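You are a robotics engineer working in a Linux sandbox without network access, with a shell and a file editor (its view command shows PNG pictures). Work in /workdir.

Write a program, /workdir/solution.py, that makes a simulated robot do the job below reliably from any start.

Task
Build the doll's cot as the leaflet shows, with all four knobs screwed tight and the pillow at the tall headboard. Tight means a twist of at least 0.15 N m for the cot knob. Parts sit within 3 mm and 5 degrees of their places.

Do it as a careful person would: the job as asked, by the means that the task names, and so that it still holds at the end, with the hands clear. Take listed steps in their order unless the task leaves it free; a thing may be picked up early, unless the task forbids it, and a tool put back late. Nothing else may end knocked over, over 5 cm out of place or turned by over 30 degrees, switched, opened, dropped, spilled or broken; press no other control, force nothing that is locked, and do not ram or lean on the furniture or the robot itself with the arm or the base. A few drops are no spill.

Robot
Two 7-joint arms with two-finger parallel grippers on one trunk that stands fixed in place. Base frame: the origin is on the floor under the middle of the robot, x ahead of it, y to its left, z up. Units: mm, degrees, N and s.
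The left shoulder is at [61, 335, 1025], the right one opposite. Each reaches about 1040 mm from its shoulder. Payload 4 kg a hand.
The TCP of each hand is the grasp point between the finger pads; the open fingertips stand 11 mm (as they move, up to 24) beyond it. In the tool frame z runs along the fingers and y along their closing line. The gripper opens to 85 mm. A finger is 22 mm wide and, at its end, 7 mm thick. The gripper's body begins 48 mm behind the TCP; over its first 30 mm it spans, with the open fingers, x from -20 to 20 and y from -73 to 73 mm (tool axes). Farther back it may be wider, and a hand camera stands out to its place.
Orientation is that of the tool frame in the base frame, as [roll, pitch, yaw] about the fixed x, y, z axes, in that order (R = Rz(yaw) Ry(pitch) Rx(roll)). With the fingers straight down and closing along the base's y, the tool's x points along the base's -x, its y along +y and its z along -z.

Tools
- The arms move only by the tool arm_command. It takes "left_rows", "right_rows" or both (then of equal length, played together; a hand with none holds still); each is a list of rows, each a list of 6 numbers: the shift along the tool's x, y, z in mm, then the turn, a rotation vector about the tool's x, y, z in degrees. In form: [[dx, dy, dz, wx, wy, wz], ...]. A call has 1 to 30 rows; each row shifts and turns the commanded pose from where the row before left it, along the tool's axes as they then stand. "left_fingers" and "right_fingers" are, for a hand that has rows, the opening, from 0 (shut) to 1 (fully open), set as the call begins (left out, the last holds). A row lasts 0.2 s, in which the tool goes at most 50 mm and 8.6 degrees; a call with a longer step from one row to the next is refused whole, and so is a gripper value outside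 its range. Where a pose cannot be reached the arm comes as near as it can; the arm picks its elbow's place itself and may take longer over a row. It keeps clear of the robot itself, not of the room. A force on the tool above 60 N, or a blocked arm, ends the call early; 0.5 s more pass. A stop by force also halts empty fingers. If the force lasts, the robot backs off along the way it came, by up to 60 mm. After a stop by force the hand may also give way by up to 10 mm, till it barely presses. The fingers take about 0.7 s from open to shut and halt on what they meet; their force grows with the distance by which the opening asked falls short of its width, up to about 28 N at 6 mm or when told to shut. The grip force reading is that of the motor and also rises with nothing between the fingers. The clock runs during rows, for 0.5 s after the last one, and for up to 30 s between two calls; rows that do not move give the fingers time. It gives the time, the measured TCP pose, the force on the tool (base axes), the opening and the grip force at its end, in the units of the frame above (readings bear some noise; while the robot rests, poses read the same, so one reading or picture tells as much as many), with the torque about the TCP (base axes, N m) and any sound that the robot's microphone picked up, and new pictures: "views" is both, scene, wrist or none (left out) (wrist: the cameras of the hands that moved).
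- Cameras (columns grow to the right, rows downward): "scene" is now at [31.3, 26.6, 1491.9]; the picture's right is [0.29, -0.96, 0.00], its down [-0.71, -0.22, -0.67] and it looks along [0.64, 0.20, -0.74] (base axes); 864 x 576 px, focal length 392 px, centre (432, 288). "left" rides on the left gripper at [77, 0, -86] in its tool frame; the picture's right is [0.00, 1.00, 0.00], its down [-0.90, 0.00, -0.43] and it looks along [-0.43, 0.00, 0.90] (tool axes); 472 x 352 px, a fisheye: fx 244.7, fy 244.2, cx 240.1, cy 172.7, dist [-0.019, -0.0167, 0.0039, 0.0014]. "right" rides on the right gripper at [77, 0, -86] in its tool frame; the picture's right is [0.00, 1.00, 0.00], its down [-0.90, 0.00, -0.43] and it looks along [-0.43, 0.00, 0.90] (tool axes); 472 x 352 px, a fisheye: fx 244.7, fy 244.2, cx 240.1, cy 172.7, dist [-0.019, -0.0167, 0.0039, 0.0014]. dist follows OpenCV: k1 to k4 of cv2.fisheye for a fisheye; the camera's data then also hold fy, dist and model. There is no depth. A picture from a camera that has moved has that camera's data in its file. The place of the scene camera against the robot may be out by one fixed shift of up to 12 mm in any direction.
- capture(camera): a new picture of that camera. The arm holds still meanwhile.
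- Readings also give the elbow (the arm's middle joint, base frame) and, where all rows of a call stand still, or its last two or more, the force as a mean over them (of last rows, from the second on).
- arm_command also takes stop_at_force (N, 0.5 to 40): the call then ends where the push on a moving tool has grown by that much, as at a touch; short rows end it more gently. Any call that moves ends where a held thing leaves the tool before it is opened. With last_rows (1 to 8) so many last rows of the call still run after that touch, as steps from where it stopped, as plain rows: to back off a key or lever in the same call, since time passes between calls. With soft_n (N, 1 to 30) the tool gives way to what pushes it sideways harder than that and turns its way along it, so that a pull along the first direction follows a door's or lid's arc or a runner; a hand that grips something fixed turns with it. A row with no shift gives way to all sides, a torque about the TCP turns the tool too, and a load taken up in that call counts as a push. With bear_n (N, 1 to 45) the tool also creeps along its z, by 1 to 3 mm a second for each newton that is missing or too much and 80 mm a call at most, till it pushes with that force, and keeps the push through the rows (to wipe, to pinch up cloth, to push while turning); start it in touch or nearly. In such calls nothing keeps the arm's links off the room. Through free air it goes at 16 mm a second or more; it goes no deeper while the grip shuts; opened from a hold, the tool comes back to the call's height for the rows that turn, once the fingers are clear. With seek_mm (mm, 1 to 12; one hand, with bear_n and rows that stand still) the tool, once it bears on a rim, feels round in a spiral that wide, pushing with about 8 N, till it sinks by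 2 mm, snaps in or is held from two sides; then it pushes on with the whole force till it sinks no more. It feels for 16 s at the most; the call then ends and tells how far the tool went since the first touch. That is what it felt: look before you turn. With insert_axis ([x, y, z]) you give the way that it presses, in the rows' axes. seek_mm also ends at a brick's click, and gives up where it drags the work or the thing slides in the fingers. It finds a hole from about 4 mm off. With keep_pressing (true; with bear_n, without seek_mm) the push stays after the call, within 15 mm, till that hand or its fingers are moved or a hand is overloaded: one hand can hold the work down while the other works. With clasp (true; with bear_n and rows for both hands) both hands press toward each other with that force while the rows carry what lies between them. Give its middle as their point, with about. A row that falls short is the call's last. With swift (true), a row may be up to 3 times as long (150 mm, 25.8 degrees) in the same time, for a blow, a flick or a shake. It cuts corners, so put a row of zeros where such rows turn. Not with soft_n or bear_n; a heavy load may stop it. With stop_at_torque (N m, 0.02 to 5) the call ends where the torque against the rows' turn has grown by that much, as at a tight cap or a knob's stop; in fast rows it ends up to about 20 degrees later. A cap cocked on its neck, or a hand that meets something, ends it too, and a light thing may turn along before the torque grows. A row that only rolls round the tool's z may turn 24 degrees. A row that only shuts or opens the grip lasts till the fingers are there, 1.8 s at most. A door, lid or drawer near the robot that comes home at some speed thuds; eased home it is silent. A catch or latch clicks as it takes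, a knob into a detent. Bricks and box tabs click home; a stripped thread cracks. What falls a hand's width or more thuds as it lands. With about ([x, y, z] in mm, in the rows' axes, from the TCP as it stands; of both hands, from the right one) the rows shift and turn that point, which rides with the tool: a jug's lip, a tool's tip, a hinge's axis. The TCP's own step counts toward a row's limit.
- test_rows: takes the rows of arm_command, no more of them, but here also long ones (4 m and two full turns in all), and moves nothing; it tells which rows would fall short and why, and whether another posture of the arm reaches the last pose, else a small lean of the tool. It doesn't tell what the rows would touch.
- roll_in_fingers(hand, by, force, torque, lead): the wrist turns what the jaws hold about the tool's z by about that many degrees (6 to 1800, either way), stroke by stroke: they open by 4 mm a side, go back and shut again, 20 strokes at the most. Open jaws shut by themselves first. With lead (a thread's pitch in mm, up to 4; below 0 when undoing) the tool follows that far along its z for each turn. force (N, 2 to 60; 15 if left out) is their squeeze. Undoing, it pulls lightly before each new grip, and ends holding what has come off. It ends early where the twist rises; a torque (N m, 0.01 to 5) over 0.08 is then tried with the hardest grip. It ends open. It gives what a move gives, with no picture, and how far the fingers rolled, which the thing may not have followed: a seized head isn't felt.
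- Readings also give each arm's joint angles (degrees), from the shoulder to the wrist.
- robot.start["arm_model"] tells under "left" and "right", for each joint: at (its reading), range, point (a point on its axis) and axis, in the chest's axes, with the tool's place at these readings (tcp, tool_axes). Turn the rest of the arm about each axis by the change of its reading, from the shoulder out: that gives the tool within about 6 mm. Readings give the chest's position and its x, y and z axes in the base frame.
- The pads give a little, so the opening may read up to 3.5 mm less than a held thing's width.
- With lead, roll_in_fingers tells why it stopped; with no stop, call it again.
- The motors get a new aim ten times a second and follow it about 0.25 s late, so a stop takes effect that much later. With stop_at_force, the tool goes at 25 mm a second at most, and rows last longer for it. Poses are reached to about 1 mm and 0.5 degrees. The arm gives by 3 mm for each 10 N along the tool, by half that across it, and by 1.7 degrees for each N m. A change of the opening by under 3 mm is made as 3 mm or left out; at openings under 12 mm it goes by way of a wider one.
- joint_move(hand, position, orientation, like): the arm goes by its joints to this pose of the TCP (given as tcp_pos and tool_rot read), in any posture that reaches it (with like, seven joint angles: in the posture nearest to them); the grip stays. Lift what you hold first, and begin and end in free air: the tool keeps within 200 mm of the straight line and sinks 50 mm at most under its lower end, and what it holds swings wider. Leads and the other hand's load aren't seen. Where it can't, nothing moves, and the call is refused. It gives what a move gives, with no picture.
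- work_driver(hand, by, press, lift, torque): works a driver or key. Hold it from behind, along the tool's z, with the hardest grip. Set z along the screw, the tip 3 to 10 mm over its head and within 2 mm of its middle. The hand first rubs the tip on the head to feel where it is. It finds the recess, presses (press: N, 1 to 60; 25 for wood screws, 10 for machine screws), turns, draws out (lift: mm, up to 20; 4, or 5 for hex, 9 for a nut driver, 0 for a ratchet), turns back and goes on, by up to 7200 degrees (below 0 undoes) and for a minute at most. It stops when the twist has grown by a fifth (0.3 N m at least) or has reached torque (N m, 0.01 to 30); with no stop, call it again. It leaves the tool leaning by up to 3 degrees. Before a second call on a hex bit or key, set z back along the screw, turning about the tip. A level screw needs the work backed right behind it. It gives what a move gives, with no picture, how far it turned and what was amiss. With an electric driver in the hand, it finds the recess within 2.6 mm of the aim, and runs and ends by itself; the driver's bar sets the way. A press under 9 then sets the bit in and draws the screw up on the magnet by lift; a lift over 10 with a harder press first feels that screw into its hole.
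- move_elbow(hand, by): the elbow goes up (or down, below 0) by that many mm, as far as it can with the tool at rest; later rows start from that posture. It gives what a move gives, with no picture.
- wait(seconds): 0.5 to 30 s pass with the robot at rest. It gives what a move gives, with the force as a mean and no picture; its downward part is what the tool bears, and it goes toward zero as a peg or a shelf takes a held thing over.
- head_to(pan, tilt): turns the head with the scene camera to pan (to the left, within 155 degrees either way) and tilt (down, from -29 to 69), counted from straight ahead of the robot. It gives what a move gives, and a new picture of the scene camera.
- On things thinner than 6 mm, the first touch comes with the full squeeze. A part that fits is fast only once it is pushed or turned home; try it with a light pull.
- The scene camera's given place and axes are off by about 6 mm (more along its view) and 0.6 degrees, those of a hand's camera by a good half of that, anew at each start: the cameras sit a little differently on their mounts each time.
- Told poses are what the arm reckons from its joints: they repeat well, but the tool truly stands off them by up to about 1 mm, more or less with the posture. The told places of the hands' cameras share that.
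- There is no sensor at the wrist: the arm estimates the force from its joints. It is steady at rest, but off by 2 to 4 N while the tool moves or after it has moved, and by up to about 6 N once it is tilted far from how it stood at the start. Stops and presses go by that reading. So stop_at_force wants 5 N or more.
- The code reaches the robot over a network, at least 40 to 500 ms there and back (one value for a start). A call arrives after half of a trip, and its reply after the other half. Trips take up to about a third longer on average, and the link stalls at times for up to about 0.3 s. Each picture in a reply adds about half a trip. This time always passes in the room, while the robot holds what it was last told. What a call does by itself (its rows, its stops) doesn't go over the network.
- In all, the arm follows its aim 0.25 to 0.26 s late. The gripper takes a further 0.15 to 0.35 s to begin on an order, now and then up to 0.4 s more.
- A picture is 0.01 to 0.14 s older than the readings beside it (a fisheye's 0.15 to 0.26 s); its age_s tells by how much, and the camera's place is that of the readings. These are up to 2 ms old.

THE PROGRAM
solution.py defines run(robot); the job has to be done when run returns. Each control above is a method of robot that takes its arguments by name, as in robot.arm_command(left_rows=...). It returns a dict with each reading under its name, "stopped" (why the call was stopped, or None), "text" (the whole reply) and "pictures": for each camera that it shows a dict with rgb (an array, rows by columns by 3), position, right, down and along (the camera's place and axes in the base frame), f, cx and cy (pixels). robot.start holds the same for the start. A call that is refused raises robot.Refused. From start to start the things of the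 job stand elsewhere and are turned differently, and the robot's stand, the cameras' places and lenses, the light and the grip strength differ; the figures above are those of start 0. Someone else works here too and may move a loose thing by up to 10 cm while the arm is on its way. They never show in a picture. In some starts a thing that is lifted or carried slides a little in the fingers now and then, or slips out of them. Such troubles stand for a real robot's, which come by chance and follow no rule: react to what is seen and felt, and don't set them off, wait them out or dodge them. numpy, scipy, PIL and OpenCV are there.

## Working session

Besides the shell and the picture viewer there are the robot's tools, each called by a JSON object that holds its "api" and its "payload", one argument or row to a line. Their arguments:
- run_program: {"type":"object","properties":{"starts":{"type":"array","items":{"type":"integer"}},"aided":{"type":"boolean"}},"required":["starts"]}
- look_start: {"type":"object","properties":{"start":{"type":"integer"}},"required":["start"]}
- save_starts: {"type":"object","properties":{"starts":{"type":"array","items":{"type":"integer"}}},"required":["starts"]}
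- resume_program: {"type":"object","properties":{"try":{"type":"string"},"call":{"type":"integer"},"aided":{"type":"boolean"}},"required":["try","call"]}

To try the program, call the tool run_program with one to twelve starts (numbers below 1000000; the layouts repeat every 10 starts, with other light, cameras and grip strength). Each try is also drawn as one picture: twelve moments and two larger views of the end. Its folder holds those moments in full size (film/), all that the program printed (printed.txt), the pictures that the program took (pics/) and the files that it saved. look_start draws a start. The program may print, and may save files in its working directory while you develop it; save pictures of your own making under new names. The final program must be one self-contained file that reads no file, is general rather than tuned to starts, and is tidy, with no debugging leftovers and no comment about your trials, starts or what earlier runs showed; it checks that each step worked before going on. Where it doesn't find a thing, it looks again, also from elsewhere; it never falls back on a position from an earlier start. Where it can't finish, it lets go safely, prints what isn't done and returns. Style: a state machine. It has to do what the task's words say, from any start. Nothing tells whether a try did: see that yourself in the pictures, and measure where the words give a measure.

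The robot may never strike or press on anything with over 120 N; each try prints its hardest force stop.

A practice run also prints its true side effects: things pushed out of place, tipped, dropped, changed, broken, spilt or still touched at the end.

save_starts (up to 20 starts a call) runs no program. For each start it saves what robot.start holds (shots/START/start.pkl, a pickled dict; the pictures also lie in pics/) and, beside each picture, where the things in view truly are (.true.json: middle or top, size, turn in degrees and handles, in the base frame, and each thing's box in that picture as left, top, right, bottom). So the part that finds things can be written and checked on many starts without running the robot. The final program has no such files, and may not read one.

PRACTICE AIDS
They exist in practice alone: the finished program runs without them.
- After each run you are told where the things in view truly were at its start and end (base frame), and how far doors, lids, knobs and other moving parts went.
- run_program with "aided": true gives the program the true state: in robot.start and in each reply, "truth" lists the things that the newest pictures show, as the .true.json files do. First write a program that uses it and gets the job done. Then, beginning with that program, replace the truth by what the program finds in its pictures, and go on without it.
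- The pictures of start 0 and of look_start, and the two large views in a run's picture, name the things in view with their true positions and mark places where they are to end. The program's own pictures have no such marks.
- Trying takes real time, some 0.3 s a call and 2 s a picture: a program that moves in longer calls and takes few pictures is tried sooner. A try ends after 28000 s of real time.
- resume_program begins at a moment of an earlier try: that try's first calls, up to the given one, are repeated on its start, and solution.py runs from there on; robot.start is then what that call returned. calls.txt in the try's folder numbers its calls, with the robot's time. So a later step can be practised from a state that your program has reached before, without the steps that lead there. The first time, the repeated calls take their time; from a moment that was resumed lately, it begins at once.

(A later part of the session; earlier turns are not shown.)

```bash
cd /workdir && cat src/40_job.py
```

```text
# ---------------------------------------------------------------- finding and handling things

BENCH_LOW, BENCH_HIGH = (490, -230), (940, 680)   # where the kit is looked for
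OVERVIEWS = ((730, 390, 520, 0), (730, 10, 520, 0),   # points of the table, and from how far and what side it is seen
             (720, 130, 400, -35), (680, -80, 400, 35), (720, 290, 400, 35), (720, 540, 400, -35))
WIDTHS = {RAIL: (16, 28), KNOB: (24, 40), PILLOW: (44, 62), FALLEN: (11, 42),   # where it is gripped, and of the open fingers
          FOOTBOARD: (16, 34), HEADBOARD: (16, 34)}
CLEAR = 172.0   # nothing of the kit stands higher than this over the table


class Bench:
    """The two arms and what is known of the things on the table."""

    def __init__(self, robot):
        self.link = Link(robot)
        self.left, self.right = Arm(self.link, "left"), Arm(self.link, "right")
        self.table = 740.0
        self.loose = {part: [] for part in WIDTHS}
        self.lost = None       # the kind of part that has just left the fingers
        self.dropped = set()   # all kinds that ever have
        self.rack = self.cot = None
        self.racked = list(RACK_HOLES)
        self.blocked = []   # poses that a hand could not get to
        self.boards, self.spindles, self.rails, self.knobs = [], [], [], []

    def nearer(self, point):
        return self.left if point[1] > 100 else self.right

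    def other(self, arm):
        return self.right if arm is self.left else self.left

    def level(self, part):
        return self.table + part.height

    # ------------------------------------------------------------ getting about

    def home(self, arm):
        T = down((440, 470 if arm is self.left else -330, 1080))
        if norm(at(arm.pose) - at(T)) > 10:
            if arm.pose[2, 3] < self.table + 240:
                arm.move(self.raised(arm, shift(z=self.table + 250 - arm.pose[2, 3]) @ arm.pose))
            arm.swing(T)

    def raised(self, arm, T):
        """T lifted till the fingers and their load are over all that stands on the table, and drawn into reach."""
        low = min([T[2, 3] - TIP] + [solid.edges[:, 0, 2].min() for solid in arm.carried(T)])
        T = shift(z=max(0.0, self.table + CLEAR - low)) @ T
        while arm.stretch(T) > 715:
            T = shift(*3 * unit((arm.shoulder - at(T)) * [1, 1, 0])) @ T
        return T

    def travel(self, arm, T, fingers=None):
        """To T, over the top of all that stands on the table."""
        here = arm.pose
        if apart(here, T) < 12 and norm(untwist(inv(here) @ T)[3:]) < 10:
            arm.move(T, fingers=fingers)
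        elif fingers is None or abs(fingers - arm.opening) < 3:
            arm.move(self.raised(arm, here), self.raised(arm, T), T)
        else:
            arm.move(self.raised(arm, here))
            arm.move(self.raised(arm, T), T, fingers=fingers)

    def built(self):
        """The cot as far as it is built."""
        solids, taken = list(BASE.solids), list(self.spindles)
        holes = [(x, y, RAIL_TOP) for y in self.rails for x in SPINDLE_X]
        for board in self.boards:
            solids += board.placed(board.seat)
            taken += [(board.end * POST_X, y) for y in (-ROW_Y, ROW_Y)]
        for x, y in self.spindles:
            solids += SPINDLE.placed(shift(x, y))
        for y in self.rails:
            solids += RAIL.placed(shift(0, y, RAIL_TOP - RAIL.height))
        for x, y in self.knobs:
            solids += KNOB.placed(shift(x, y, RAIL_TOP + BALL_UP))
        cot = Part("cot", "white", solids, PLATE_TOP, holes + [hole for hole in BASE.holes if tuple(hole[:2]) not in taken])
        cot.plan = BASE.plan
        return cot

    def standing(self, but=None):
        """The solids of all that is known to be on the table, but for the thing at that pose."""
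        things = [(part, T) for part, poses in self.loose.items() for T in poses]
        if self.rack is not None:
            things += [(RACK, self.rack)] + [(SPINDLE, self.rack @ shift(*hole)) for hole in self.racked]
        if self.cot is not None:
            things.append((self.built(), self.cot))
        return [solid for part, T in things if T is not but for solid in part.placed(T)]

    def clutter(self, but=None):
        return np.vstack([solid.edges[:, 0] for solid in self.standing(but)])

    def scene(self, but=None):
        """The same with what is in the hands, but for the thing at that pose or in that hand."""
        return self.standing(but) + [solid for arm in (self.left, self.right) if arm is not but for solid in arm.carried(arm.pose)]

    # ------------------------------------------------------------ looking

    def spot(self, views, part, low=BENCH_LOW, high=BENCH_HIGH, count=1, ground=0.0):
        """Up to count poses of this kind of part, the surest first; ground is how high over the table it rests."""
        found = []
        for view in views:
            for score, T in view.search(part, low, high, self.level(part) + ground, count + 1):
                if score > 0.45:
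                    T, support = fit([view], part, T)
                    if support > 0.45:
                        found.append((score * support, T))
        poses = []
        for _, T in sorted(found, key=lambda f: -f[0]):
            if all(np.abs(place(inv(P), at(T))[:2] / np.abs(part.plan[0]).max(0)).max() > 1.4 for P in poses):
                poses.append(T)
        return poses[:count]

    def look(self, arm, target, distance, yaw=0.0, lean=0, fingers=None):
        self.home(self.other(arm))
        self.travel(arm, arm.viewpoint(np.r_[target[:2], self.table], distance, yaw, lean), fingers=fingers)
        return arm.view()

    def overview(self, x, y, distance, yaw):
        return self.look(self.left if y > 200 else self.right, (x, y), distance, yaw, 25, 85)

    def seek(self, views, part, count):
        """Poses of so many parts of this kind in the views, to which it adds others till they are found."""
        while len(views) < 2 or len(poses := self.spot(views, part, count=count)) < count:
            if len(views) == len(OVERVIEWS):
                raise Trouble(f"a {part.name} is not found")
            views.append(self.overview(*OVERVIEWS[len(views)]))
        return poses

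    def find(self, part, near):
        """Looks for the part round where it was last seen, from one side after another, and then all over the table."""
        known, middle = self.scene(but=near), at(near)[:2]
        close = ((self.look(self.nearer(middle), middle, 280 + reach, yaw, fingers=85), reach)
                 for yaw, reach in ((0, 130), (-70, 130), (70, 200), (0, 350)))
        for view, reach in chain(close, ((self.overview(*stand), 500) for stand in OVERVIEWS)):
            for ground in (0.0, MATTRESS.height):
                for T in self.spot([view], part, middle - reach, middle + reach, 4, ground):
                    if first_hit(known, view.eye, at(T)[None])[0] > 1 and self.in_cot(T) == (ground > 0):
                        return like(T, near, part.period)
        raise Trouble(f"the {part.name} is not found")

    def confirm(self, view, part, pose, least):
        """The part's pose as measured anew, or None if it no longer lies about where it did."""
        around = self.scene(but=pose)
        T, support = fit([view], part, pose, around=around)
        return T if support > least and apart(T, pose) < 9 and ends_show(view, part, T, around) else None

    def in_cot(self, pose):
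        return (np.abs(place(inv(self.cot), at(pose))[:2]) < [POST_X, ROW_Y]).all()

    def tilt_of(self, part, index):
        """How far a rail or a knob lies tipped, seen from three sides. A knob's pose gets its y toward the crown."""
        pose = self.loose[part][index] = self.find(part, self.loose[part][index])
        views = [self.look(self.nearer(at(pose)), at(pose)[:2] + aside, 300) for aside in circle(100, 3)]
        around = self.scene(but=pose)
        if part is RAIL:
            return 90 * (max(view.holes(place(pose, RAIL.holes), 4)[0].sum() for view in views) < 3)
        middle = at(fit(views, KNOB, pose, (0, 1, 2), around)[0])
        axis = knob_axis(views, middle, around)
        self.note('knob axis', middle, round(angle(axis, UP)), round(heading(axis)))
        self.loose[part][index] = flat(*middle, heading(axis) - 90)
        return round(angle(axis, UP))

    def find_cot(self, arm):
        cot, around = self.built(), self.scene(but=self.cot)
        for yaw in (0, -70, 70):
            view = self.look(arm, at(self.cot), 420, yaw)
            rough = view.search(MATTRESS, at(self.cot)[:2] - 140, at(self.cot)[:2] + 140, self.level(MATTRESS))[0][1]
            guesses = [like(rough, self.cot, 180) @ shift(x, y, -MATTRESS_TOP) for x in (-24, -12, 0, 12, 24) for y in (-9, 0, 9)]
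            T, support = max((fit([view], cot, T, around=around) for T in guesses + [self.cot]), key=lambda f: f[1])
            if support > 0.62:
                self.cot = T
                return
        raise Trouble("the cot is not found")

    def check_cot(self, arm, view):
        """Measures the cot anew; tells whether it still stood where it was thought to."""
        T, support = fit([view], self.built(), self.cot, around=self.scene(but=self.cot))
        if support < 0.6 or apart(T, self.cot) > 9:
            self.find_cot(arm)
            return False
        moved, self.cot = untwist(inv(self.cot) @ T), T
        return norm(moved[:2]) < 4 and abs(moved[5]) < 1.5

    def hover(self, arm, goal, fingers=None):
        """Brings the hand to a pose given in the cot's frame, and measures the cot from there."""
        for _ in range(4):
            self.travel(arm, self.cot @ goal, fingers)
            view = arm.view()
            if self.check_cot(arm, view):
                return view
        raise Trouble("the cot does not stay where it was seen")

    def in_hand(self, arm, view, free, **options):
        """Measures anew how the load sits in the hand; tells whether it was seen."""
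        pose, support = fit([view], arm.load, arm.pose @ arm.held, free, self.scene(but=arm), **options)
        self.note(arm.load.name, 'in hand', untwist(inv(arm.pose @ arm.held) @ pose), round(support, 2))
        if support > 0.4:
            arm.held = inv(arm.pose) @ pose
        return support > 0.4

    def free_spot(self, view, part, pose, wish):
        """The pose nearest to wish where the part, now at pose, would lie on bare table with room for the fingers round it."""
        half = int((norm(part.plan[0]).max() + 26) / CELL) + 2
        gap = cv2.distanceTransform(1 - drawn(part, yaw_of(wish), half), cv2.DIST_L2, 3) * CELL
        low = at(wish)[:2] - 150 - half * CELL
        bare = view.plan(view.masks["table"] & view.masks["clear"], low, at(wish)[:2] + 150 + half * CELL, self.table)
        own = place(pose, np.c_[part.plan[0] + 8 * np.sign(part.plan[0]), np.zeros(len(part.plan[0]))])
        cv2.fillPoly(bare, [np.int32((own[:, :2] - low)[:, ::-1] / CELL)], 1)
        for margin in (26, 18):
            spots = low + CELL * (half + np.argwhere(cv2.matchTemplate(1 - bare, np.float32(gap <= margin), cv2.TM_CCORR) < 4))
            for x, y in spots[np.argsort(norm(spots - at(wish)[:2]))][::5]:
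                if self.left.stretch(down((x, y, self.table + 30))) < 690:
                    return flat(x, y, self.level(part), yaw_of(wish))
        raise Trouble(f"there is no free place for the {part.name}")

    # ------------------------------------------------------------ taking and putting down

    def best_grasp(self, arm, part, pose, grasps, least=-2.0):
        """Of (cost, tool pose in the part's frame), the one in reach that suits best and has at least that much room."""
        points, best = self.clutter(but=pose), None
        points = points[norm(points - at(pose)) < 250]
        for cost, G in grasps:
            T = pose @ G
            if arm.reaches(T, 705) and arm.reaches(T @ shift(z=-60), 715):
                gap = min(12, *(room(T @ shift(z=-back), WIDTHS[part][1], points) for back in (0, 28, 55)))
                gap -= 10 * sum(norm(untwist(inv(B) @ T)) < 35 for B in self.blocked)
                cost += -6 * gap + 0.3 * max(0, arm.stretch(T) - 670) + abs(arm.joints(T)[6]) / 30
                if gap >= least and (best is None or cost < best[0]):
                    best = cost, G

    def take(self, arm, part, index, grasps):
        """Takes a loose part off the table, after a last look from close by."""
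        poses, (width, opening) = self.loose[part], WIDTHS[part]
        for _ in range(4):
            self.home(self.other(arm))
            G = self.best_grasp(arm, part, poses[index], grasps)
            if G is None:
                raise Trouble(f"the {part.name} is out of the {arm.side} hand's reach")
            self.travel(arm, poses[index] @ G @ shift(z=-55), fingers=opening)
            T = self.confirm(arm.view(), part, poses[index], 0.55)
            if T is not None:
                break
            self.note('NOT THERE', part.name)
            poses[index] = self.find(part, poses[index])
        else:
            raise Trouble(f"the {part.name} does not stay where it was seen")
        poses[index], goal = T, T @ G
        arm.move(goal @ shift(z=-28))
        arm.settle(goal @ shift(z=-28), 0.6)
        if arm.feel(at(goal) - at(arm.pose), 9) and norm(at(goal) - at(arm.pose)) > 2.5:
            self.blocked.append(goal)
            arm.move(goal @ shift(z=-55))
            raise Trouble(f"the fingers met something over the {part.name}")
        arm.settle(goal, 0.7)
        arm.grip(0)
        if not arm.holds(width, 3 + width / 10):
            arm.grip(opening)
            arm.move(goal @ shift(z=-55))
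            raise Trouble(f"the {part.name} is not between the fingers")
        poses.pop(index)
        self.blocked.clear()
        arm.hold(part, inv(arm.pose) @ T)
        arm.held[1, 3] = inv(G)[1, 3]
        self.lift(arm)

    def lift(self, arm):
        """Lifts what has just been gripped, gently at first, and sets it back if the grip gives way."""
        start, force = arm.pose, arm.read("grasp_force")
        for T, step in ((shift(z=28) @ start, 15), (self.raised(arm, start), 48)):
            arm.move(T, step=step)
            if not arm.holds(arm.width) or arm.read("grasp_force") < 0.85 * force:
                if abs(arm.opening - arm.width) < 2.5:
                    arm.move(shift(z=14) @ start)
                    arm.feel(at(start) - at(arm.pose), 6)
                self.lose(arm)
                raise Trouble("the grip does not hold")

    def lose(self, arm):
        """Opens the fingers, and notes what they held as loose where it was last."""
        part, T = arm.load, arm.pose @ arm.held
        self.note('LOST', part.name, at(T))
        arm.let_go(arm.width + 14)
        if part is SPINDLE:
            self.racked += [hole for hole in RACK_HOLES if norm(place(self.rack, hole) - at(T)) < 7]
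        else:
            self.loose[part].append(flat(*at(T)[:2], self.level(part), yaw_of(T)))
            self.dropped.add(part)
            self.lost = part

    def put_down(self, arm, pose):
        part, goal = arm.load, pose @ inv(arm.held)
        unsure = part in self.dropped
        self.travel(arm, shift(z=30 if unsure else 12) @ goal)
        arm.feel(at(goal) - at(arm.pose) - (7 if unsure else 0.5) * UP, 7, 2.0)
        arm.let_go(arm.opening + 16)
        arm.move(arm.pose @ shift(z=-50))
        self.loose[part].append(pose)
```

```bash
cd /workdir && sed -n 1,330p src/50_states.py
```

```text
# ---------------------------------------------------------------- the job

LEAN = 18.0   # the hand that sets a board leans by this in the board's plane, for reach
SEARCH = ((0, 0), (0, 0), (1.5, 0), (-1.5, 0), (0, 1.5), (0, -1.5))   # where a part that will not go in is tried
HOPS = {RAIL: [2.0, 2.0, 1.2] * 9, KNOB: [1.3] * 5 + [2.8] * 8 + [0.0]}   # and how far aside, without lifting it off
SHAKES = {FOOTBOARD: 2, HEADBOARD: 2, RAIL: 6}   # and how often it is shaken
RAIL_LEAD = 1.0   # holes that are seen aslant put the rail this much too far along the cot
NECK = 82.0   # a spindle is gripped this high
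HEEL = 58.0   # from the hand's middle to that of the pillow that it pushes
ON_SIDE = 103.0   # a knob that lies on its side is tipped by this much
TIP_OVER = {RAIL: 62.0, KNOB: 90.0}   # turned back by this much, a part that lies on its side falls upright
STROKE = 60.0   # the fingers turn a knob by this much at a time, which keeps them off the headboard
WATCH = shift(10, -10, 60 + TIP) @ turn(y=12) @ down((0, 0, 0), -90)   # from where the left hand sees the headboard's feet


def crown_grasp(board, depth):
    """The hand astride the board's crown, in the board's frame."""
    s = board.end
    return aimed((-3 * s, board.top - depth, 0), (s * sin(LEAN), -cos(LEAN), 0), (s, 0, 0))


def leg_grasps():
    """The fingers on either side of a lying board's leg, just short of the panel and of the table."""
    grasps = []
    for lean in range(-5, 50, 5):
        corner = 10.2 + max(0.0, 22 * sin(lean) - 10.5) * cos(lean) / max(sin(lean), 0.1)
        way = np.array([0, sin(lean), -cos(lean)])
        for x in (-ROW_Y, ROW_Y):
            tip = np.array([x, corner - 11 * cos(lean), -6.5 + 11 * abs(sin(lean))])
            grasps.append((abs(lean - 23) + 15 * (lean < 5), aimed(tip - TIP * way, way, (0, 1, 0))))
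    return grasps


def top_grasps(tip, yaws, leans=(0,)):
    """The hand from above with its fingertips at that height in the part's frame."""
    return [(abs(lean), flat(0, 0, tip + 11 * abs(sin(lean)), yaw) @ turn(y=-lean) @ down((0, 0, TIP)))
            for yaw in yaws for lean in leans]


def spread(grasps, places):
    return [(cost + abs(x) / 3, shift(x) @ G) for cost, G in grasps for x in places]


# How each part may be gripped: only to move it, to build it in, and to turn it back when it lies tipped.
GRASPS = {RAIL: spread(top_grasps(-5, (0, 180), (0, 20, -20)), (0, -45, 45, -90, 90)),
          KNOB: top_grasps(-10, range(0, 360, 15), (0, 15, -15, -28)), PILLOW: top_grasps(-7, (0, 180), (0, 15, -15)),
          FALLEN: [(cost + abs(skew), turn(z=skew) @ G) for skew in (0, 30, -30)
                   for cost, G in spread(top_grasps(-4.5, (0, 180), (0, 15, -15, -30, -45, -55)), (0, -25, 25))]}
BUILDING = {RAIL: top_grasps(-5, (0, 180)), KNOB: top_grasps(-11, range(0, 360, 15)), PILLOW: top_grasps(-7, (0, 180), (7,)),
            FOOTBOARD: leg_grasps(), HEADBOARD: leg_grasps(),
            FALLEN: [(cost, turn(z=end) @ shift(-18) @ G) for cost, G in top_grasps(-4.5, (0,), (0, 15, -15)) for end in (0, 180)]}
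RIGHTING = {RAIL: top_grasps(-3, (0, 180)), KNOB: [(0, turn(x=-25) @ down((0, 0, TIP - 5), 90))]}


class Job(Bench):
    """The state machine. Each state is a method; it names the next one, or leaves that to choose."""

    def __init__(self, robot):
        super().__init__(robot)
        self.state = "survey"
        self.troubles, self.steps = Counter(), Counter()
        self.unpressed = None   # a board that stands in its holes and is still to be pressed home
        self.stud = None        # where a knob stands that is still to be screwed down
        self.parking = None     # where the load is to be put down, if it is only carried to another place
        self.misses = 0         # how often the load has not gone into its place
        self.laid = False

    def step(self):
        self.state = getattr(self, self.state)() or "choose"

    def run(self):
        while self.state != "end":
            stage = tuple(self.undone())
            self.steps[stage] += 1
            if self.troubles[stage] >= 8 or self.steps[stage] > 120:
                return self.give_up()
            try:
                self.step()
            except (Trouble, ArithmeticError, LookupError, ValueError, cv2.error) as trouble:
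                print(f"{self.state}: {trouble}")
                self.note('trouble', self.state, repr(trouble))
                self.troubles[stage] += 1
                self.state = "recover"

    def undone(self):
        counts = (("boards", 2 - len(self.boards)), ("spindles", 8 - len(self.spindles)), ("rails", 2 - len(self.rails)),
                  ("knobs", 4 - len(self.knobs)), ("pillow", 1 - self.laid))
        return [f"{name} ({count})" for name, count in counts if count]

    def choose(self):
        """The next thing to do, in the leaflet's order."""
        load = self.left.load or self.right.load
        if self.rack is None:
            return "survey"
        if self.unpressed:
            return "press_board"
        if load and self.parking is not None:
            return "park"
        if not self.boards and not load and (self.in_the_way(RAIL, 50) or self.in_the_way(KNOB, 25)):
            return "clear_way"
        if self.boards and not self.rails and not load and self.off_site():
            return "bring_near"
        if len(self.boards) < 2:
            return "show_board" if self.taker.load else "hand_over" if load else "fetch_board"
        if len(self.spindles) < 8:
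            return "stand_spindle" if load is FALLEN else "set_spindle" if load else "fetch_spindle" if self.racked else "fetch_fallen"
        if len(self.rails) < 2:
            return "set_rail" if load else "fetch_rail"
        if len(self.knobs) < 4:
            return "screw" if self.stud else "set_knob" if load else "fetch_knob"
        if not self.laid:
            return "lay_pillow" if load else "nudge" if self.lined_up(self.loose[PILLOW][0]) else "fetch_pillow"
        return "finish"

    def recover(self):
        """Notes what has left the fingers, gets the hands clear and measures the cot anew."""
        for arm in (self.left, self.right):
            arm.rows(STILL * 4)
            if arm.load and not arm.holds(arm.width, 3):
                self.lose(arm)
            if not arm.load:
                arm.grip(min(arm.opening + 14, 85))
                if arm.pose[2, 3] < self.table + 240:
                    arm.move(arm.pose @ shift(z=-50))
        for arm in (self.left, self.right):
            if not arm.load:
                self.home(arm)
        if not self.left.load and not self.right.load:
            self.parking = None
            if self.rack is not None:
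                self.find_cot(self.left)
            if self.lost:
                self.loose[self.lost][-1] = self.find(self.lost, self.loose[self.lost][-1])
                self.lost = None

    def give_up(self):
        """Sets down what is held as far from the other things as it can, and gets the hands clear."""
        for arm in (self.right, self.left):
            with suppress(Trouble):
                if arm.load:
                    points = self.clutter()
                    spots = along((590, -60, self.table), (590, 640 if arm is self.left else 100, self.table), 20)
                    spot = max(spots, key=lambda p: norm((points - p)[:, :2]).min())
                    way = spot - place(arm.pose, at(arm.held))
                    self.travel(arm, self.raised(arm, shift(*way) @ arm.pose))
                    arm.feel(-220 * UP, 7)
            with suppress(Trouble):
                arm.let_go(arm.opening + 20)
                arm.move(arm.pose @ shift(z=-50))
            with suppress(Trouble):
                self.home(arm)

    def finish(self):
        for arm in (self.left, self.right):
            self.home(arm)
        return "end"

    # ------------------------------------------------------------ before the first step

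    def survey(self):
        self.cot = self.seek([], BASE, 1)[0]
        heights = self.calibrate(self.right, ((300, 0, 0), (300, 60, 0), (300, -50, 0)))
        heights += self.calibrate(self.left, ((300, 0, 10), (270, 80, 0), (270, -80, 0)))
        self.table = np.median(heights) - PLATE_TOP
        self.cot = flat(*at(self.cot)[:2], self.level(BASE), 135 + wrap(yaw_of(self.cot) - 135, 180))
        views = []
        for part, count in ((RAIL, 2), (KNOB, 4), (PILLOW, 1), (FOOTBOARD, 1), (HEADBOARD, 1)):
            self.loose[part] = self.seek(views, part, count)
        self.rack = self.seek(views, RACK, 1)[0]
        self.note(self.table, {p.name: [(*at(T)[:2].round().tolist(), round(yaw_of(T))) for T in v] for p, v in self.loose.items()}, at(self.rack), at(self.cot), yaw_of(self.cot))

    def calibrate(self, arm, stands):
        """Finds how the camera truly sits: its place by the open pads, its tilt by the level base."""
        shots = [(self.look(arm, at(self.cot), *stand, fingers=85), arm.pose) for stand in stands]
        for _ in range(3):
            for view, _ in shots:
                view.pose = arm.mount
            pads, support = fit([view for view, _ in shots], PADS, np.eye(4), (0, 1, 2, 5))
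            mount, bases = inv(pads) @ arm.mount, []
            for view, tool in shots:
                view.pose = tool @ mount
                T, share = fit([view], BASE, self.cot, range(6), reaches=(12, 6, 3, 2, 2))
                if share > 0.7 and angle(T[:3, 2], UP) < 2.5:
                    bases.append((T, np.degrees(np.cross(T[:3, 2], UP)) @ view.pose[:3, :3]))
            if support < 0.5 or len(bases) < 2:
                raise Trouble(f"the {arm.side} camera could not be set")
            arm.mount = mount @ turn(*np.mean([tilt for _, tilt in bases], axis=0))
        self.note(arm.side, untwist(inv(MOUNT) @ arm.mount), [T[2, 3].round(1) for T, _ in bases])
        self.cot = flat(*at(bases[-1][0]), yaw_of(bases[-1][0]))
        return [T[2, 3] for T, _ in bases]

    def site(self):
        """Where the cot is built: the left hand reaches all of it upright, and the rack is clear of it."""
        return flat(615, min(265.0, self.rack[1, 3] - 240), self.level(BASE), 90)

    def drag_path(self):
        """Poses of the base on its way to the site: toward the robot first, so that it has room to turn."""
        site, swing = self.site(), wrap(90 - yaw_of(self.cot))
        middle = at(site) + [np.clip(self.cot[0, 3] - site[0, 3], 0, abs(swing)), 0, 0]
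        return ([flat(*p, yaw_of(self.cot)) for p in along(at(self.cot), middle, 8)]
                + [flat(*middle, a[0]) for a in along([yaw_of(self.cot)], [yaw_of(self.cot) + swing], 2.5)]
                + [flat(*p, 90) for p in along(middle, at(site), 8)] + [site])

    def in_the_way(self, part, margin):
        shape = np.c_[part.plan[0], np.zeros(len(part.plan[0]))] if part is not RAIL else part.holes
        path = self.drag_path()
        return [i for i, T in enumerate(self.loose[part])
                if min(norm(np.maximum(np.abs(place(inv(B) @ T, shape)[:, :2]) - [134, 78], 0)).min() for B in path) < margin]

    def off_site(self):
        miss = untwist(inv(self.site()) @ self.cot)
        slack = 1 if len(self.boards) < 2 else 3
        return norm(miss[:2]) > 14 * slack or abs(miss[5]) > 5 * slack

    def clear_way(self):
        """Picks up what lies where the cot is to be built."""
        part, blocking = next((part, blocking) for part, margin in ((RAIL, 50), (KNOB, 25))
                              for blocking in [self.in_the_way(part, margin)] if blocking)
        self.ferry(part, blocking[0])

    def ferry(self, part, index):
        """Picks up a part that is to lie elsewhere, with a hand that reaches both places."""
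        grasp = self.best_grasp(self.right, part, self.loose[part][index], GRASPS[part])
        self.carry(self.left if part is RAIL or grasp is None else self.right, part, index, GRASPS[part])

    def carry(self, arm, part, index, grasps):
        """Finds a free place, for a rail beyond the rack and for the rest between the hands, and picks the part up."""
        wish = flat(self.rack[0, 3] - 70, self.rack[1, 3] + 235, 0, -90) if part is RAIL else flat(560, 10, 0)
        self.parking = self.free_spot(self.look(arm, at(wish) + [30, 0, 0], 380, 0, 15, 85), part, self.loose[part][index], wish)
        self.take(arm, part, index, grasps)

    def fetch(self, arm, part, index):
        """Takes the part with that hand, or first brings it to where the hand has reach and room, or turns it upright."""
        tilt = self.tilt_of(part, index) if part in self.dropped and part in RIGHTING else 0
        grasps = RIGHTING[part] if tilt else BUILDING[part]
        if self.best_grasp(arm, part, self.loose[part][index], grasps, 3) is None:
            self.ferry(part, index)
        elif tilt:
            self.carry(arm, part, index, grasps)
            arm.held = arm.held @ turn(x=ON_SIDE - tilt if tilt > ON_SIDE + 15 else -TIP_OVER[part])
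        else:
            self.take(arm, part, index, grasps)

    def park(self):
        """Puts the load down, turned so that the hand has reach and room; a dropped knob also so that it can be righted."""
        arm = self.left if self.left.load else self.right
        part, points = arm.load, self.clutter()

        def cost(pose):
            T = pose @ inv(arm.held)
            faults = 2 * (not arm.reaches(T, 715)) + 2 * (room(T, arm.opening + 16, points) < 0)
            faults += part is KNOB and part in self.dropped and self.best_grasp(self.left, part, pose, RIGHTING[part], 5) is None
            return 500 * faults + abs(arm.joints(T)[6]) / 3 + arm.stretch(T)

        self.put_down(arm, min((self.parking @ turn(z=a) for a in range(0, 360, max(part.period, 15))), key=cost))
        self.parking = None
        if not self.boards:
            self.find_cot(self.left)

    # ------------------------------------------------------------ step 2: the boards

    @property
    def board(self):
        return HEADBOARD if self.boards else FOOTBOARD

    @property
    def taker(self):
        return self.right if self.boards else self.left

    def station(self, rise):
        """Where a board changes hands: face up, with its crown toward the taker and raised by so much."""
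        s = self.taker.sign
        return aimed((640, -10 - 50 * s, self.table + 130), (0, -s * sin(rise), cos(rise)), (s, 0, 0))

    def fetch_board(self):
        self.take(self.other(self.taker), self.board, 0, BUILDING[self.board])

    def hand_over(self):
        """The hand that has lifted the board by a leg gives it to the other, which takes it by the crown."""
        board, taker, giver = self.board, self.taker, self.other(self.taker)
        self.travel(giver, self.station(53 - angle(giver.held[:3, 2], -UP) / 2) @ inv(giver.held))
        if not self.in_hand(giver, giver.view(), (1, 2, 3), reaches=(14, 8, 5, 3, 2, 2), cue="light"):
            raise Trouble(f"the {board.name} is not seen in the hand")
        self.receive(taker, board, giver.pose @ giver.held, crown_grasp(board, 22), 8, 130)

    def receive(self, taker, part, pose, G, width, distance):
        """The taker comes from that distance and grips, at G, the part that the other hand holds at pose."""
        giver, goal = self.other(taker), pose @ G
        taker.move(goal @ shift(z=-distance), goal @ shift(z=-55), fingers=40)
        taker.settle(goal @ shift(z=-55), 0.8)
        if taker.feel(at(goal) - at(taker.pose), 9):
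            raise Trouble(f"the {taker.side} hand met the {part.name}")
        taker.grip(0)
        if not taker.holds(width):
            raise Trouble(f"the {taker.side} hand has not got the {part.name}")
        taker.hold(part, inv(G))
        giver.let_go(36)
        giver.move(giver.pose @ shift(z=-60))

    def show_board(self):
        """The free hand's camera measures how the board sits in the other hand."""
        taker, viewer, s = self.taker, self.other(self.taker), self.taker.sign
        if apart(taker.pose @ taker.held, self.station(40)) > 60:
            self.travel(taker, self.station(40) @ inv(taker.held))
        stand = aimed((0, 0, 0), (0, s * cos(68), -sin(68)), (0, s, 0))
        viewer.move(shift(*place(taker.pose @ taker.held, [0, 45, 0]) - 220 * stand[:3, 2]) @ stand @ turn(y=6) @ shift(*-at(MOUNT)))
        if not self.in_hand(taker, viewer.view(), (0, 1, 5), reaches=(12, 8, 5, 3, 2, 2)):
            raise Trouble(f"the {self.board.name} is not seen in the hand")
        self.home(viewer)
        taker.move(shift(z=70) @ taker.pose)
        return "set_board"

    def plug(self, arm, seat, rest, clear, slack, free, watcher=None):
        """Sets the load into its seat on the cot.

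        It first stands the load at rest beside the seat, which tells how far it reaches from the fingers now, and
        looks at it there. Then it comes down from clear over the seat, and has to get within slack of it.
        """
        name = arm.load.name
        if self.misses:
            self.find_cot(arm)
        self.hover(arm, shift(z=20) @ rest @ inv(arm.held))
        goal = self.cot @ rest @ inv(arm.held)
        arm.settle(shift(z=18) @ goal, 1.0)
        if not arm.feel(-35 * UP, 7, 2.0):
            self.misses += 1
            raise Trouble(f"the {name} does not touch the cot")
        self.note(name, 'slid', round(arm.pose[2, 3] - goal[2, 3], 1))
```

```bash
cd /workdir && sed -n 331,620p src/50_states.py; cat dev/t66.py
```

```text
        arm.held = inv(arm.pose) @ shift(z=goal[2, 3] - arm.pose[2, 3]) @ arm.pose @ arm.held
        view = self.hover(watcher, WATCH, fingers=0) if watcher else arm.view()
        self.in_hand(arm, view, free)
        if watcher:
            watcher.move(self.raised(watcher, self.cot @ shift(60) @ WATCH))
        elif not self.check_cot(arm, view):
            raise Trouble("the cot has moved")
        goal = self.cot @ shift(*SEARCH[self.misses % len(SEARCH)]) @ seat @ inv(arm.held)
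        arm.move(shift(z=goal[2, 3] + clear - arm.pose[2, 3]) @ arm.pose, shift(z=clear) @ goal)
        arm.settle(shift(z=clear) @ goal)
        if not -3 < self.lower(arm, goal, slack) < slack:
            self.misses += 1
            if arm.feel(at(goal) + (clear + 10) * UP - at(arm.pose), 6):
                arm.shake(-clear / 2)
            raise Trouble(f"the {name} does not go into its place")
        self.misses = 0

    def lower(self, arm, goal, slack):
        """Lowers the load toward goal; tells how far over it the load has stopped.

        A board that rests on the plate, or a rail on a stud, is shaken. A rail would drag a spindle along, so there it hops.
        So does a knob, which must not be lifted off while it may still catch its thread.
        """
        hops = [r * np.array([-sin(135 * i), cos(135 * i)]) for i, r in enumerate(HOPS.get(arm.load, ()))]
        shakes = SHAKES.get(arm.load, 0)
        while True:
            arm.feel((goal[2, 3] - 8 - arm.pose[2, 3]) * UP, 8 + 3 * (self.misses // 2 % 3), 1.5)
            high = arm.pose[2, 3] - goal[2, 3]
            self.note('high', (at(arm.pose) - at(goal)).round(1), arm.read('force'))
            hopping = arm.load is KNOB or arm.load is RAIL and high < PIN + 1.5
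            if high < slack or not (hops if hopping else shakes):
                return high
            if hopping:
                arm.move(shift(*hops.pop(0), high + (2 if arm.load is KNOB else 4)) @ goal)
            else:
                shakes -= 1
                arm.shake(2)

    def set_board(self):
        board, arm = self.board, self.taker
        watcher = self.left if board is HEADBOARD else None
        self.plug(arm, board.seat, shift(0, -8, DOWEL) @ board.seat, DOWEL + 3, 2.5, (0, 2, 4, 5) if watcher else (0,), watcher)
        arm.let_go(30)
        self.boards.append(board)
        self.unpressed = board
        arm.move(arm.pose @ shift(z=-60))

    def press_board(self):
        board = self.unpressed
        arm, s = self.left if board is FOOTBOARD else self.right, board.end
        lean = next((a for a in range(0, 40, 5) if arm.reaches(self.cot @ board.seat @ aimed(
            (0, board.top + 40, 0), (s * sin(a), -cos(a), 0), (0, 0, 1)), 690)), 35)
        way = np.array([s * sin(lean), -cos(lean), 0])
        tips = [board.seat @ aimed([0, board.top + 7 * sin(lean), 0] - TIP * way, way, (0, 0, side)) for side in (1, -1)]
        goal = min(tips, key=lambda T: abs(arm.joints(self.cot @ T)[6]))
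        self.home(self.other(arm))
        self.hover(arm, shift(z=25) @ goal, fingers=0)
        goal = self.cot @ goal
        arm.move(shift(z=14) @ goal)
        arm.feel(-25 * UP, 8, 3.0)
        for force in (22, 38):
            arm.feel(-40 * UP, force, 2.5)
            high = arm.pose[2, 3] - goal[2, 3]
            self.note('press', force, at(arm.pose) - at(goal), arm.read('force'))
            if high < 1.5:
                break
        arm.move(shift(z=40) @ goal)
        if not -4 < high < 1.5:
            raise Trouble(f"the {board.name} is not home")
        self.unpressed = None

    def bring_near(self):
        """Slides the base to the site by its footboard."""
        arm, grasp = self.left, FOOTBOARD.seat @ crown_grasp(FOOTBOARD, 32)
        self.home(self.right)
        self.hover(arm, grasp @ shift(z=-65), fingers=30)
        arm.move(self.cot @ grasp @ shift(z=-60))
        if arm.feel(at(self.cot @ grasp) - at(arm.pose), 9):
            raise Trouble("the hand met the footboard")
        arm.grip(0)
        if not arm.holds(8):
            raise Trouble("the footboard is not between the fingers")
        path = [arm.pose] + [B @ inv(self.cot) @ arm.pose for B in self.drag_path()]
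        arm.rows([untwist(inv(a) @ b) for a, b in zip(path, path[1:])])
        self.cot, self.unpressed = self.site(), FOOTBOARD
        arm.grip(30)
        arm.move(arm.pose @ shift(z=-70))
        self.find_cot(arm)

    # ------------------------------------------------------------ step 3: the spindles

    def fetch_spindle(self):
        arm = self.left
        self.home(self.right)
        grasp = down((0, 0, NECK), 0 if self.rack[1, 0] > 0 else 180)
        hole = self.racked[0]
        self.travel(arm, self.rack @ shift(*hole) @ shift(z=45) @ grasp, fingers=26)
        T = self.confirm(arm.view(), RACK, self.rack, 0.4)
        if T is None:
            self.rack = self.find(RACK, self.rack)
            raise Trouble("the rack is not where it was seen")
        self.rack = T
        goal = self.rack @ shift(*hole) @ grasp
        arm.settle(shift(z=40) @ goal, 0.6)
        if arm.feel(at(goal) - at(arm.pose), 9):
            raise Trouble("the fingers met a spindle")
        arm.settle(goal, 0.6)
        arm.grip(0)
        self.racked.pop(0)
        if not arm.holds(11.7):
            raise Trouble("no spindle is between the fingers")
        arm.hold(SPINDLE, inv(grasp) @ turn(z=yaw_of(grasp)))
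        self.lift(arm)

    def fetch_fallen(self):
        """Takes a spindle that is missing from the rack from wherever it has rolled to."""
        if not self.loose[FALLEN]:
            self.loose[FALLEN].append(self.find(FALLEN, self.cot.copy()))
        self.fetch(self.right, FALLEN, 0)

    def stand_spindle(self):
        """The right hand holds the fallen spindle upright, and the left takes it from above."""
        giver = self.right
        held = like(giver.held, np.eye(4), 180) @ shift(-POST_TOP / 2) @ turn(y=90)
        self.travel(giver, flat(600, 170, self.table + 205, 43) @ inv(held))
        self.receive(self.left, SPINDLE, giver.pose @ held, down((0, 0, NECK)), 11.7, 75)
        self.home(giver)

    def set_spindle(self):
        arm = self.left
        hole = next((x, y) for y in (-ROW_Y, ROW_Y) for x in SPINDLE_X if (x, y) not in self.spindles)
        self.plug(arm, shift(*hole), shift(*hole) @ shift(-14, 0, PIN), PIN + 3, 3, (0, 1))
        arm.let_go(26)
        self.spindles.append(hole)
        arm.move(shift(z=50) @ arm.pose)

    # ------------------------------------------------------------ step 4: the rails

    def fetch_rail(self):
        self.fetch(self.left, RAIL, 0)

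    def set_rail(self):
        arm = self.left
        row = next(y for y in (-ROW_Y, ROW_Y) if y not in self.rails)
        seat = flat(RAIL_LEAD, row, RAIL_TOP - RAIL.height, yaw_of(arm.held))
        self.plug(arm, seat, shift(7, 0, STUD_TOP - POST_TOP) @ seat, STUD_TOP - POST_TOP + 3, 1.5, (0, 1, 5))
        arm.let_go(32)
        self.rails.append(row)
        arm.move(shift(z=50) @ arm.pose)

    # ------------------------------------------------------------ step 5: the knobs

    def fetch_knob(self):
        self.fetch(self.left, KNOB, np.argmin([self.left.stretch(down(at(T))) for T in self.loose[KNOB]]))

    def set_knob(self):
        arm = self.left
        x, y = next((x, y) for x in (POST_X, -POST_X) for y in (ROW_Y, -ROW_Y) if (x, y) not in self.knobs)
        arm.held = shift(*at(arm.held)) @ turn(x=180)
        seat = flat(x, y, RAIL_TOP + BALL_UP + THREAD, -90)
        self.plug(arm, seat, shift(-28 * np.sign(x), 0, -THREAD) @ seat, 6, 1.2, (0,))
        self.stud, arm.load = (x, y), None
        arm.roll(STROKE / 2, push=1.0)
        arm.let_go(35)
        for stroke in range(int((THREAD / PITCH - 1) * 360 / STROKE)):
            if stroke % 6 == 0:
                self.link.call("move_elbow", hand=arm.side, by=200)
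                arm.move(self.cot @ self.astride(self.stud) @ turn(z=STROKE))
            arm.roll(-STROKE, fingers=35)
            arm.roll(STROKE, fingers=0)
            if not arm.holds(24):
                arm.hold(KNOB, shift(z=TIP - 6))
                self.lose(arm)
                self.stud = None
                raise Trouble("the knob is not on its stud")
        arm.grip(35)

    def astride(self, stud):
        """The hand round the knob on that stud at the beginning of a stroke, in the cot's frame."""
        return shift(*stud, RAIL_TOP + BALL_UP - 6) @ down((0, 0, TIP), STROKE / 2 - 90)

    def screw(self):
        """Turns the knob stroke by stroke till it resists, then on with the hardest grip, till it resists for good."""
        arm = self.left
        self.hover(arm, shift(z=30) @ self.astride(self.stud), fingers=35)
        start = self.cot @ self.astride(self.stud)
        arm.settle(shift(z=30) @ start, 0.6)
        if arm.feel(at(start) - at(arm.pose), 9):
            raise Trouble("the fingers met the knob")
        forced = False
        for stroke in range(int(1.5 * THREAD / PITCH * 360 / STROKE)):
            if stroke % 6 == 0:
                self.link.call("move_elbow", hand=arm.side, by=200)
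            arm.move(start)
            resists = self.link.call("roll_in_fingers", hand=arm.side, by=STROKE, force=15, torque=0.2, lead=PITCH)["stopped"]
            resists and self.note('roll', stroke, resists, self.link.readings["fingers rolled"])
            if resists and forced:
                break
            forced = bool(resists)
            if resists:
                arm.move(start)
                arm.grip(0)
                arm.roll(0.7 * STROKE, step=5)
                self.note('hard', arm.read('torque')[2], arm.read('grasp_force'))
                arm.grip(35)
        else:
            raise Trouble("the knob does not get tight")
        top = shift(z=6 + BALL) @ start
        arm.move(shift(z=14) @ top)
        arm.grip(0)
        arm.feel(-22 * UP, 6, 2.0)
        high = arm.pose[2, 3] - top[2, 3]
        self.note('knob high', round(high, 1))
        arm.move(shift(z=25) @ top)
        if abs(high) > 2.5:
            raise Trouble("the knob is not down on the rail")
        self.knobs.append(self.stud)
        self.stud = None

    # ------------------------------------------------------------ step 6: the pillow

    def lined_up(self, pillow):
        """Whether the pillow lies across the mattress so that a push brings it to its place."""
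        x, y, _, _, _, yaw = untwist(inv(self.cot) @ pillow)
        return self.in_cot(pillow) and (x < -45 or x < 0 and abs(y) < 6 and abs(wrap(yaw - 90, 180)) < 8)

    def fetch_pillow(self):
        self.fetch(self.left, PILLOW, 0)

    def lay_pillow(self):
        """Lays the pillow on the mattress, as near to the headboard as the hand has room."""
        arm = self.left
        seat = flat(-28, 0, MATTRESS_TOP + PILLOW.height, yaw_of(arm.held) - 90)
        self.hover(arm, shift(z=125) @ seat @ inv(arm.held))
        goal = self.cot @ seat @ inv(arm.held)
        arm.move(shift(z=100) @ goal)
        arm.settle(shift(z=100) @ goal, 0.7)
        arm.feel(-80 * UP, 9)
        arm.settle(shift(z=20) @ goal, 0.5)
        arm.feel(-20.5 * UP, 7, 3.0)
        self.note('pillow', at(arm.pose) - at(goal), arm.opening, arm.read('grasp_force'))
        arm.let_go(56)
        self.loose[PILLOW].append(self.cot @ seat)
        arm.move(shift(z=60) @ arm.pose, shift(z=125) @ arm.pose)

    def nudge(self):
        """Pushes the pillow along the mattress with the back of a finger, in stages, and steers it by that finger."""
        arm, hand = self.left, down((0, 0, MATTRESS_TOP + 2 + TIP), -90)
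        heel, pushed = HEEL, None
        for _ in range(8):
            view = self.hover(arm, shift(0, 12, 135) @ hand, fingers=48)
            guess = self.loose[PILLOW][0]
            T, support = fit([view], PILLOW, guess, around=self.scene(but=guess), reaches=(14, 8, 5, 3, 2, 2))
            if support < 0.5:
                self.lost = PILLOW
                raise Trouble("the pillow is not seen on the mattress")
            self.loose[PILLOW][0] = T
            x, y, _ = place(inv(self.cot), at(T))
            askew = wrap(yaw_of(inv(self.cot) @ T) - 90, 180)
            self.note('pillow at', round(x, 1), round(y, 1), round(askew, 1), round(support, 2), pushed and round(pushed - x, 1))
            heel, left = heel if pushed is None else pushed - x, x - PILLOW_X
            if left < 1.2:
                if np.hypot(left, y) > 3 or abs(askew) > 5:
                    raise Trouble("the pillow is off its place")
                self.laid = True
                return
            length = left if left < 10 else min(left - 6, 25)
            line = self.cot @ flat(x, y, 0, 0 if left < 10 else np.clip(heading((left - 6, y)), -5, 5))
            start = line @ shift(heel + 5) @ hand
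            arm.move(shift(z=100) @ start)
            if arm.feel(at(start) - at(arm.pose), 9):
                raise Trouble("the fingers met something in the cot")
            arm.settle(start, 0.6)
            arm.feel(at(line @ shift(heel - length) @ hand) - at(arm.pose), 9, 3.0)
            pushed = place(inv(self.cot), at(arm.pose))[0]
            self.loose[PILLOW][0] = line @ shift(-length) @ inv(line) @ T
            back = line @ shift(6) @ inv(line) @ arm.pose
            arm.move(back, shift(z=135) @ back)
        raise Trouble("the pillow does not get to the headboard")
exec(open('/workdir/dev/v.py').read())
import collections
res=sum([pickle.load(open(f,'rb')) for f in ('/tmp/a.pkl','/tmp/b.pkl')],[])
G=collections.defaultdict(list)
for r in res: G[r[2],r[3]].append(r)
for k,v in sorted(G.items()):
    print(k,len(v),'holes',np.bincount([r[7]['H'][3] for r in v]))
    for name in 'ABNHDC':
        e=[]
        for run,n,_,_,tcp,g,truth,o in v:
            o['C']=max(o['A'],o['N'],key=lambda f:f[2])
            if truth is None or (name=='H' and o['H'][3]<3): continue
            loc=place(inv(truth),tcp); d=(place(o[name][0],loc)-tcp)@truth[:3,:3]
            e.append((norm(d[:2]),d[0],d[1],run[-2:],n))
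        if not e: continue
        a=np.array([x[:3] for x in e]); e.sort(reverse=True)
        print('   ',name,'mean',a[:,1:].mean(0),'sd',a[:,1:].std(0),'worst',' '.join(f'{x[0]:.1f}({x[3]}:{x[4]})' for x in e[:6]))
```

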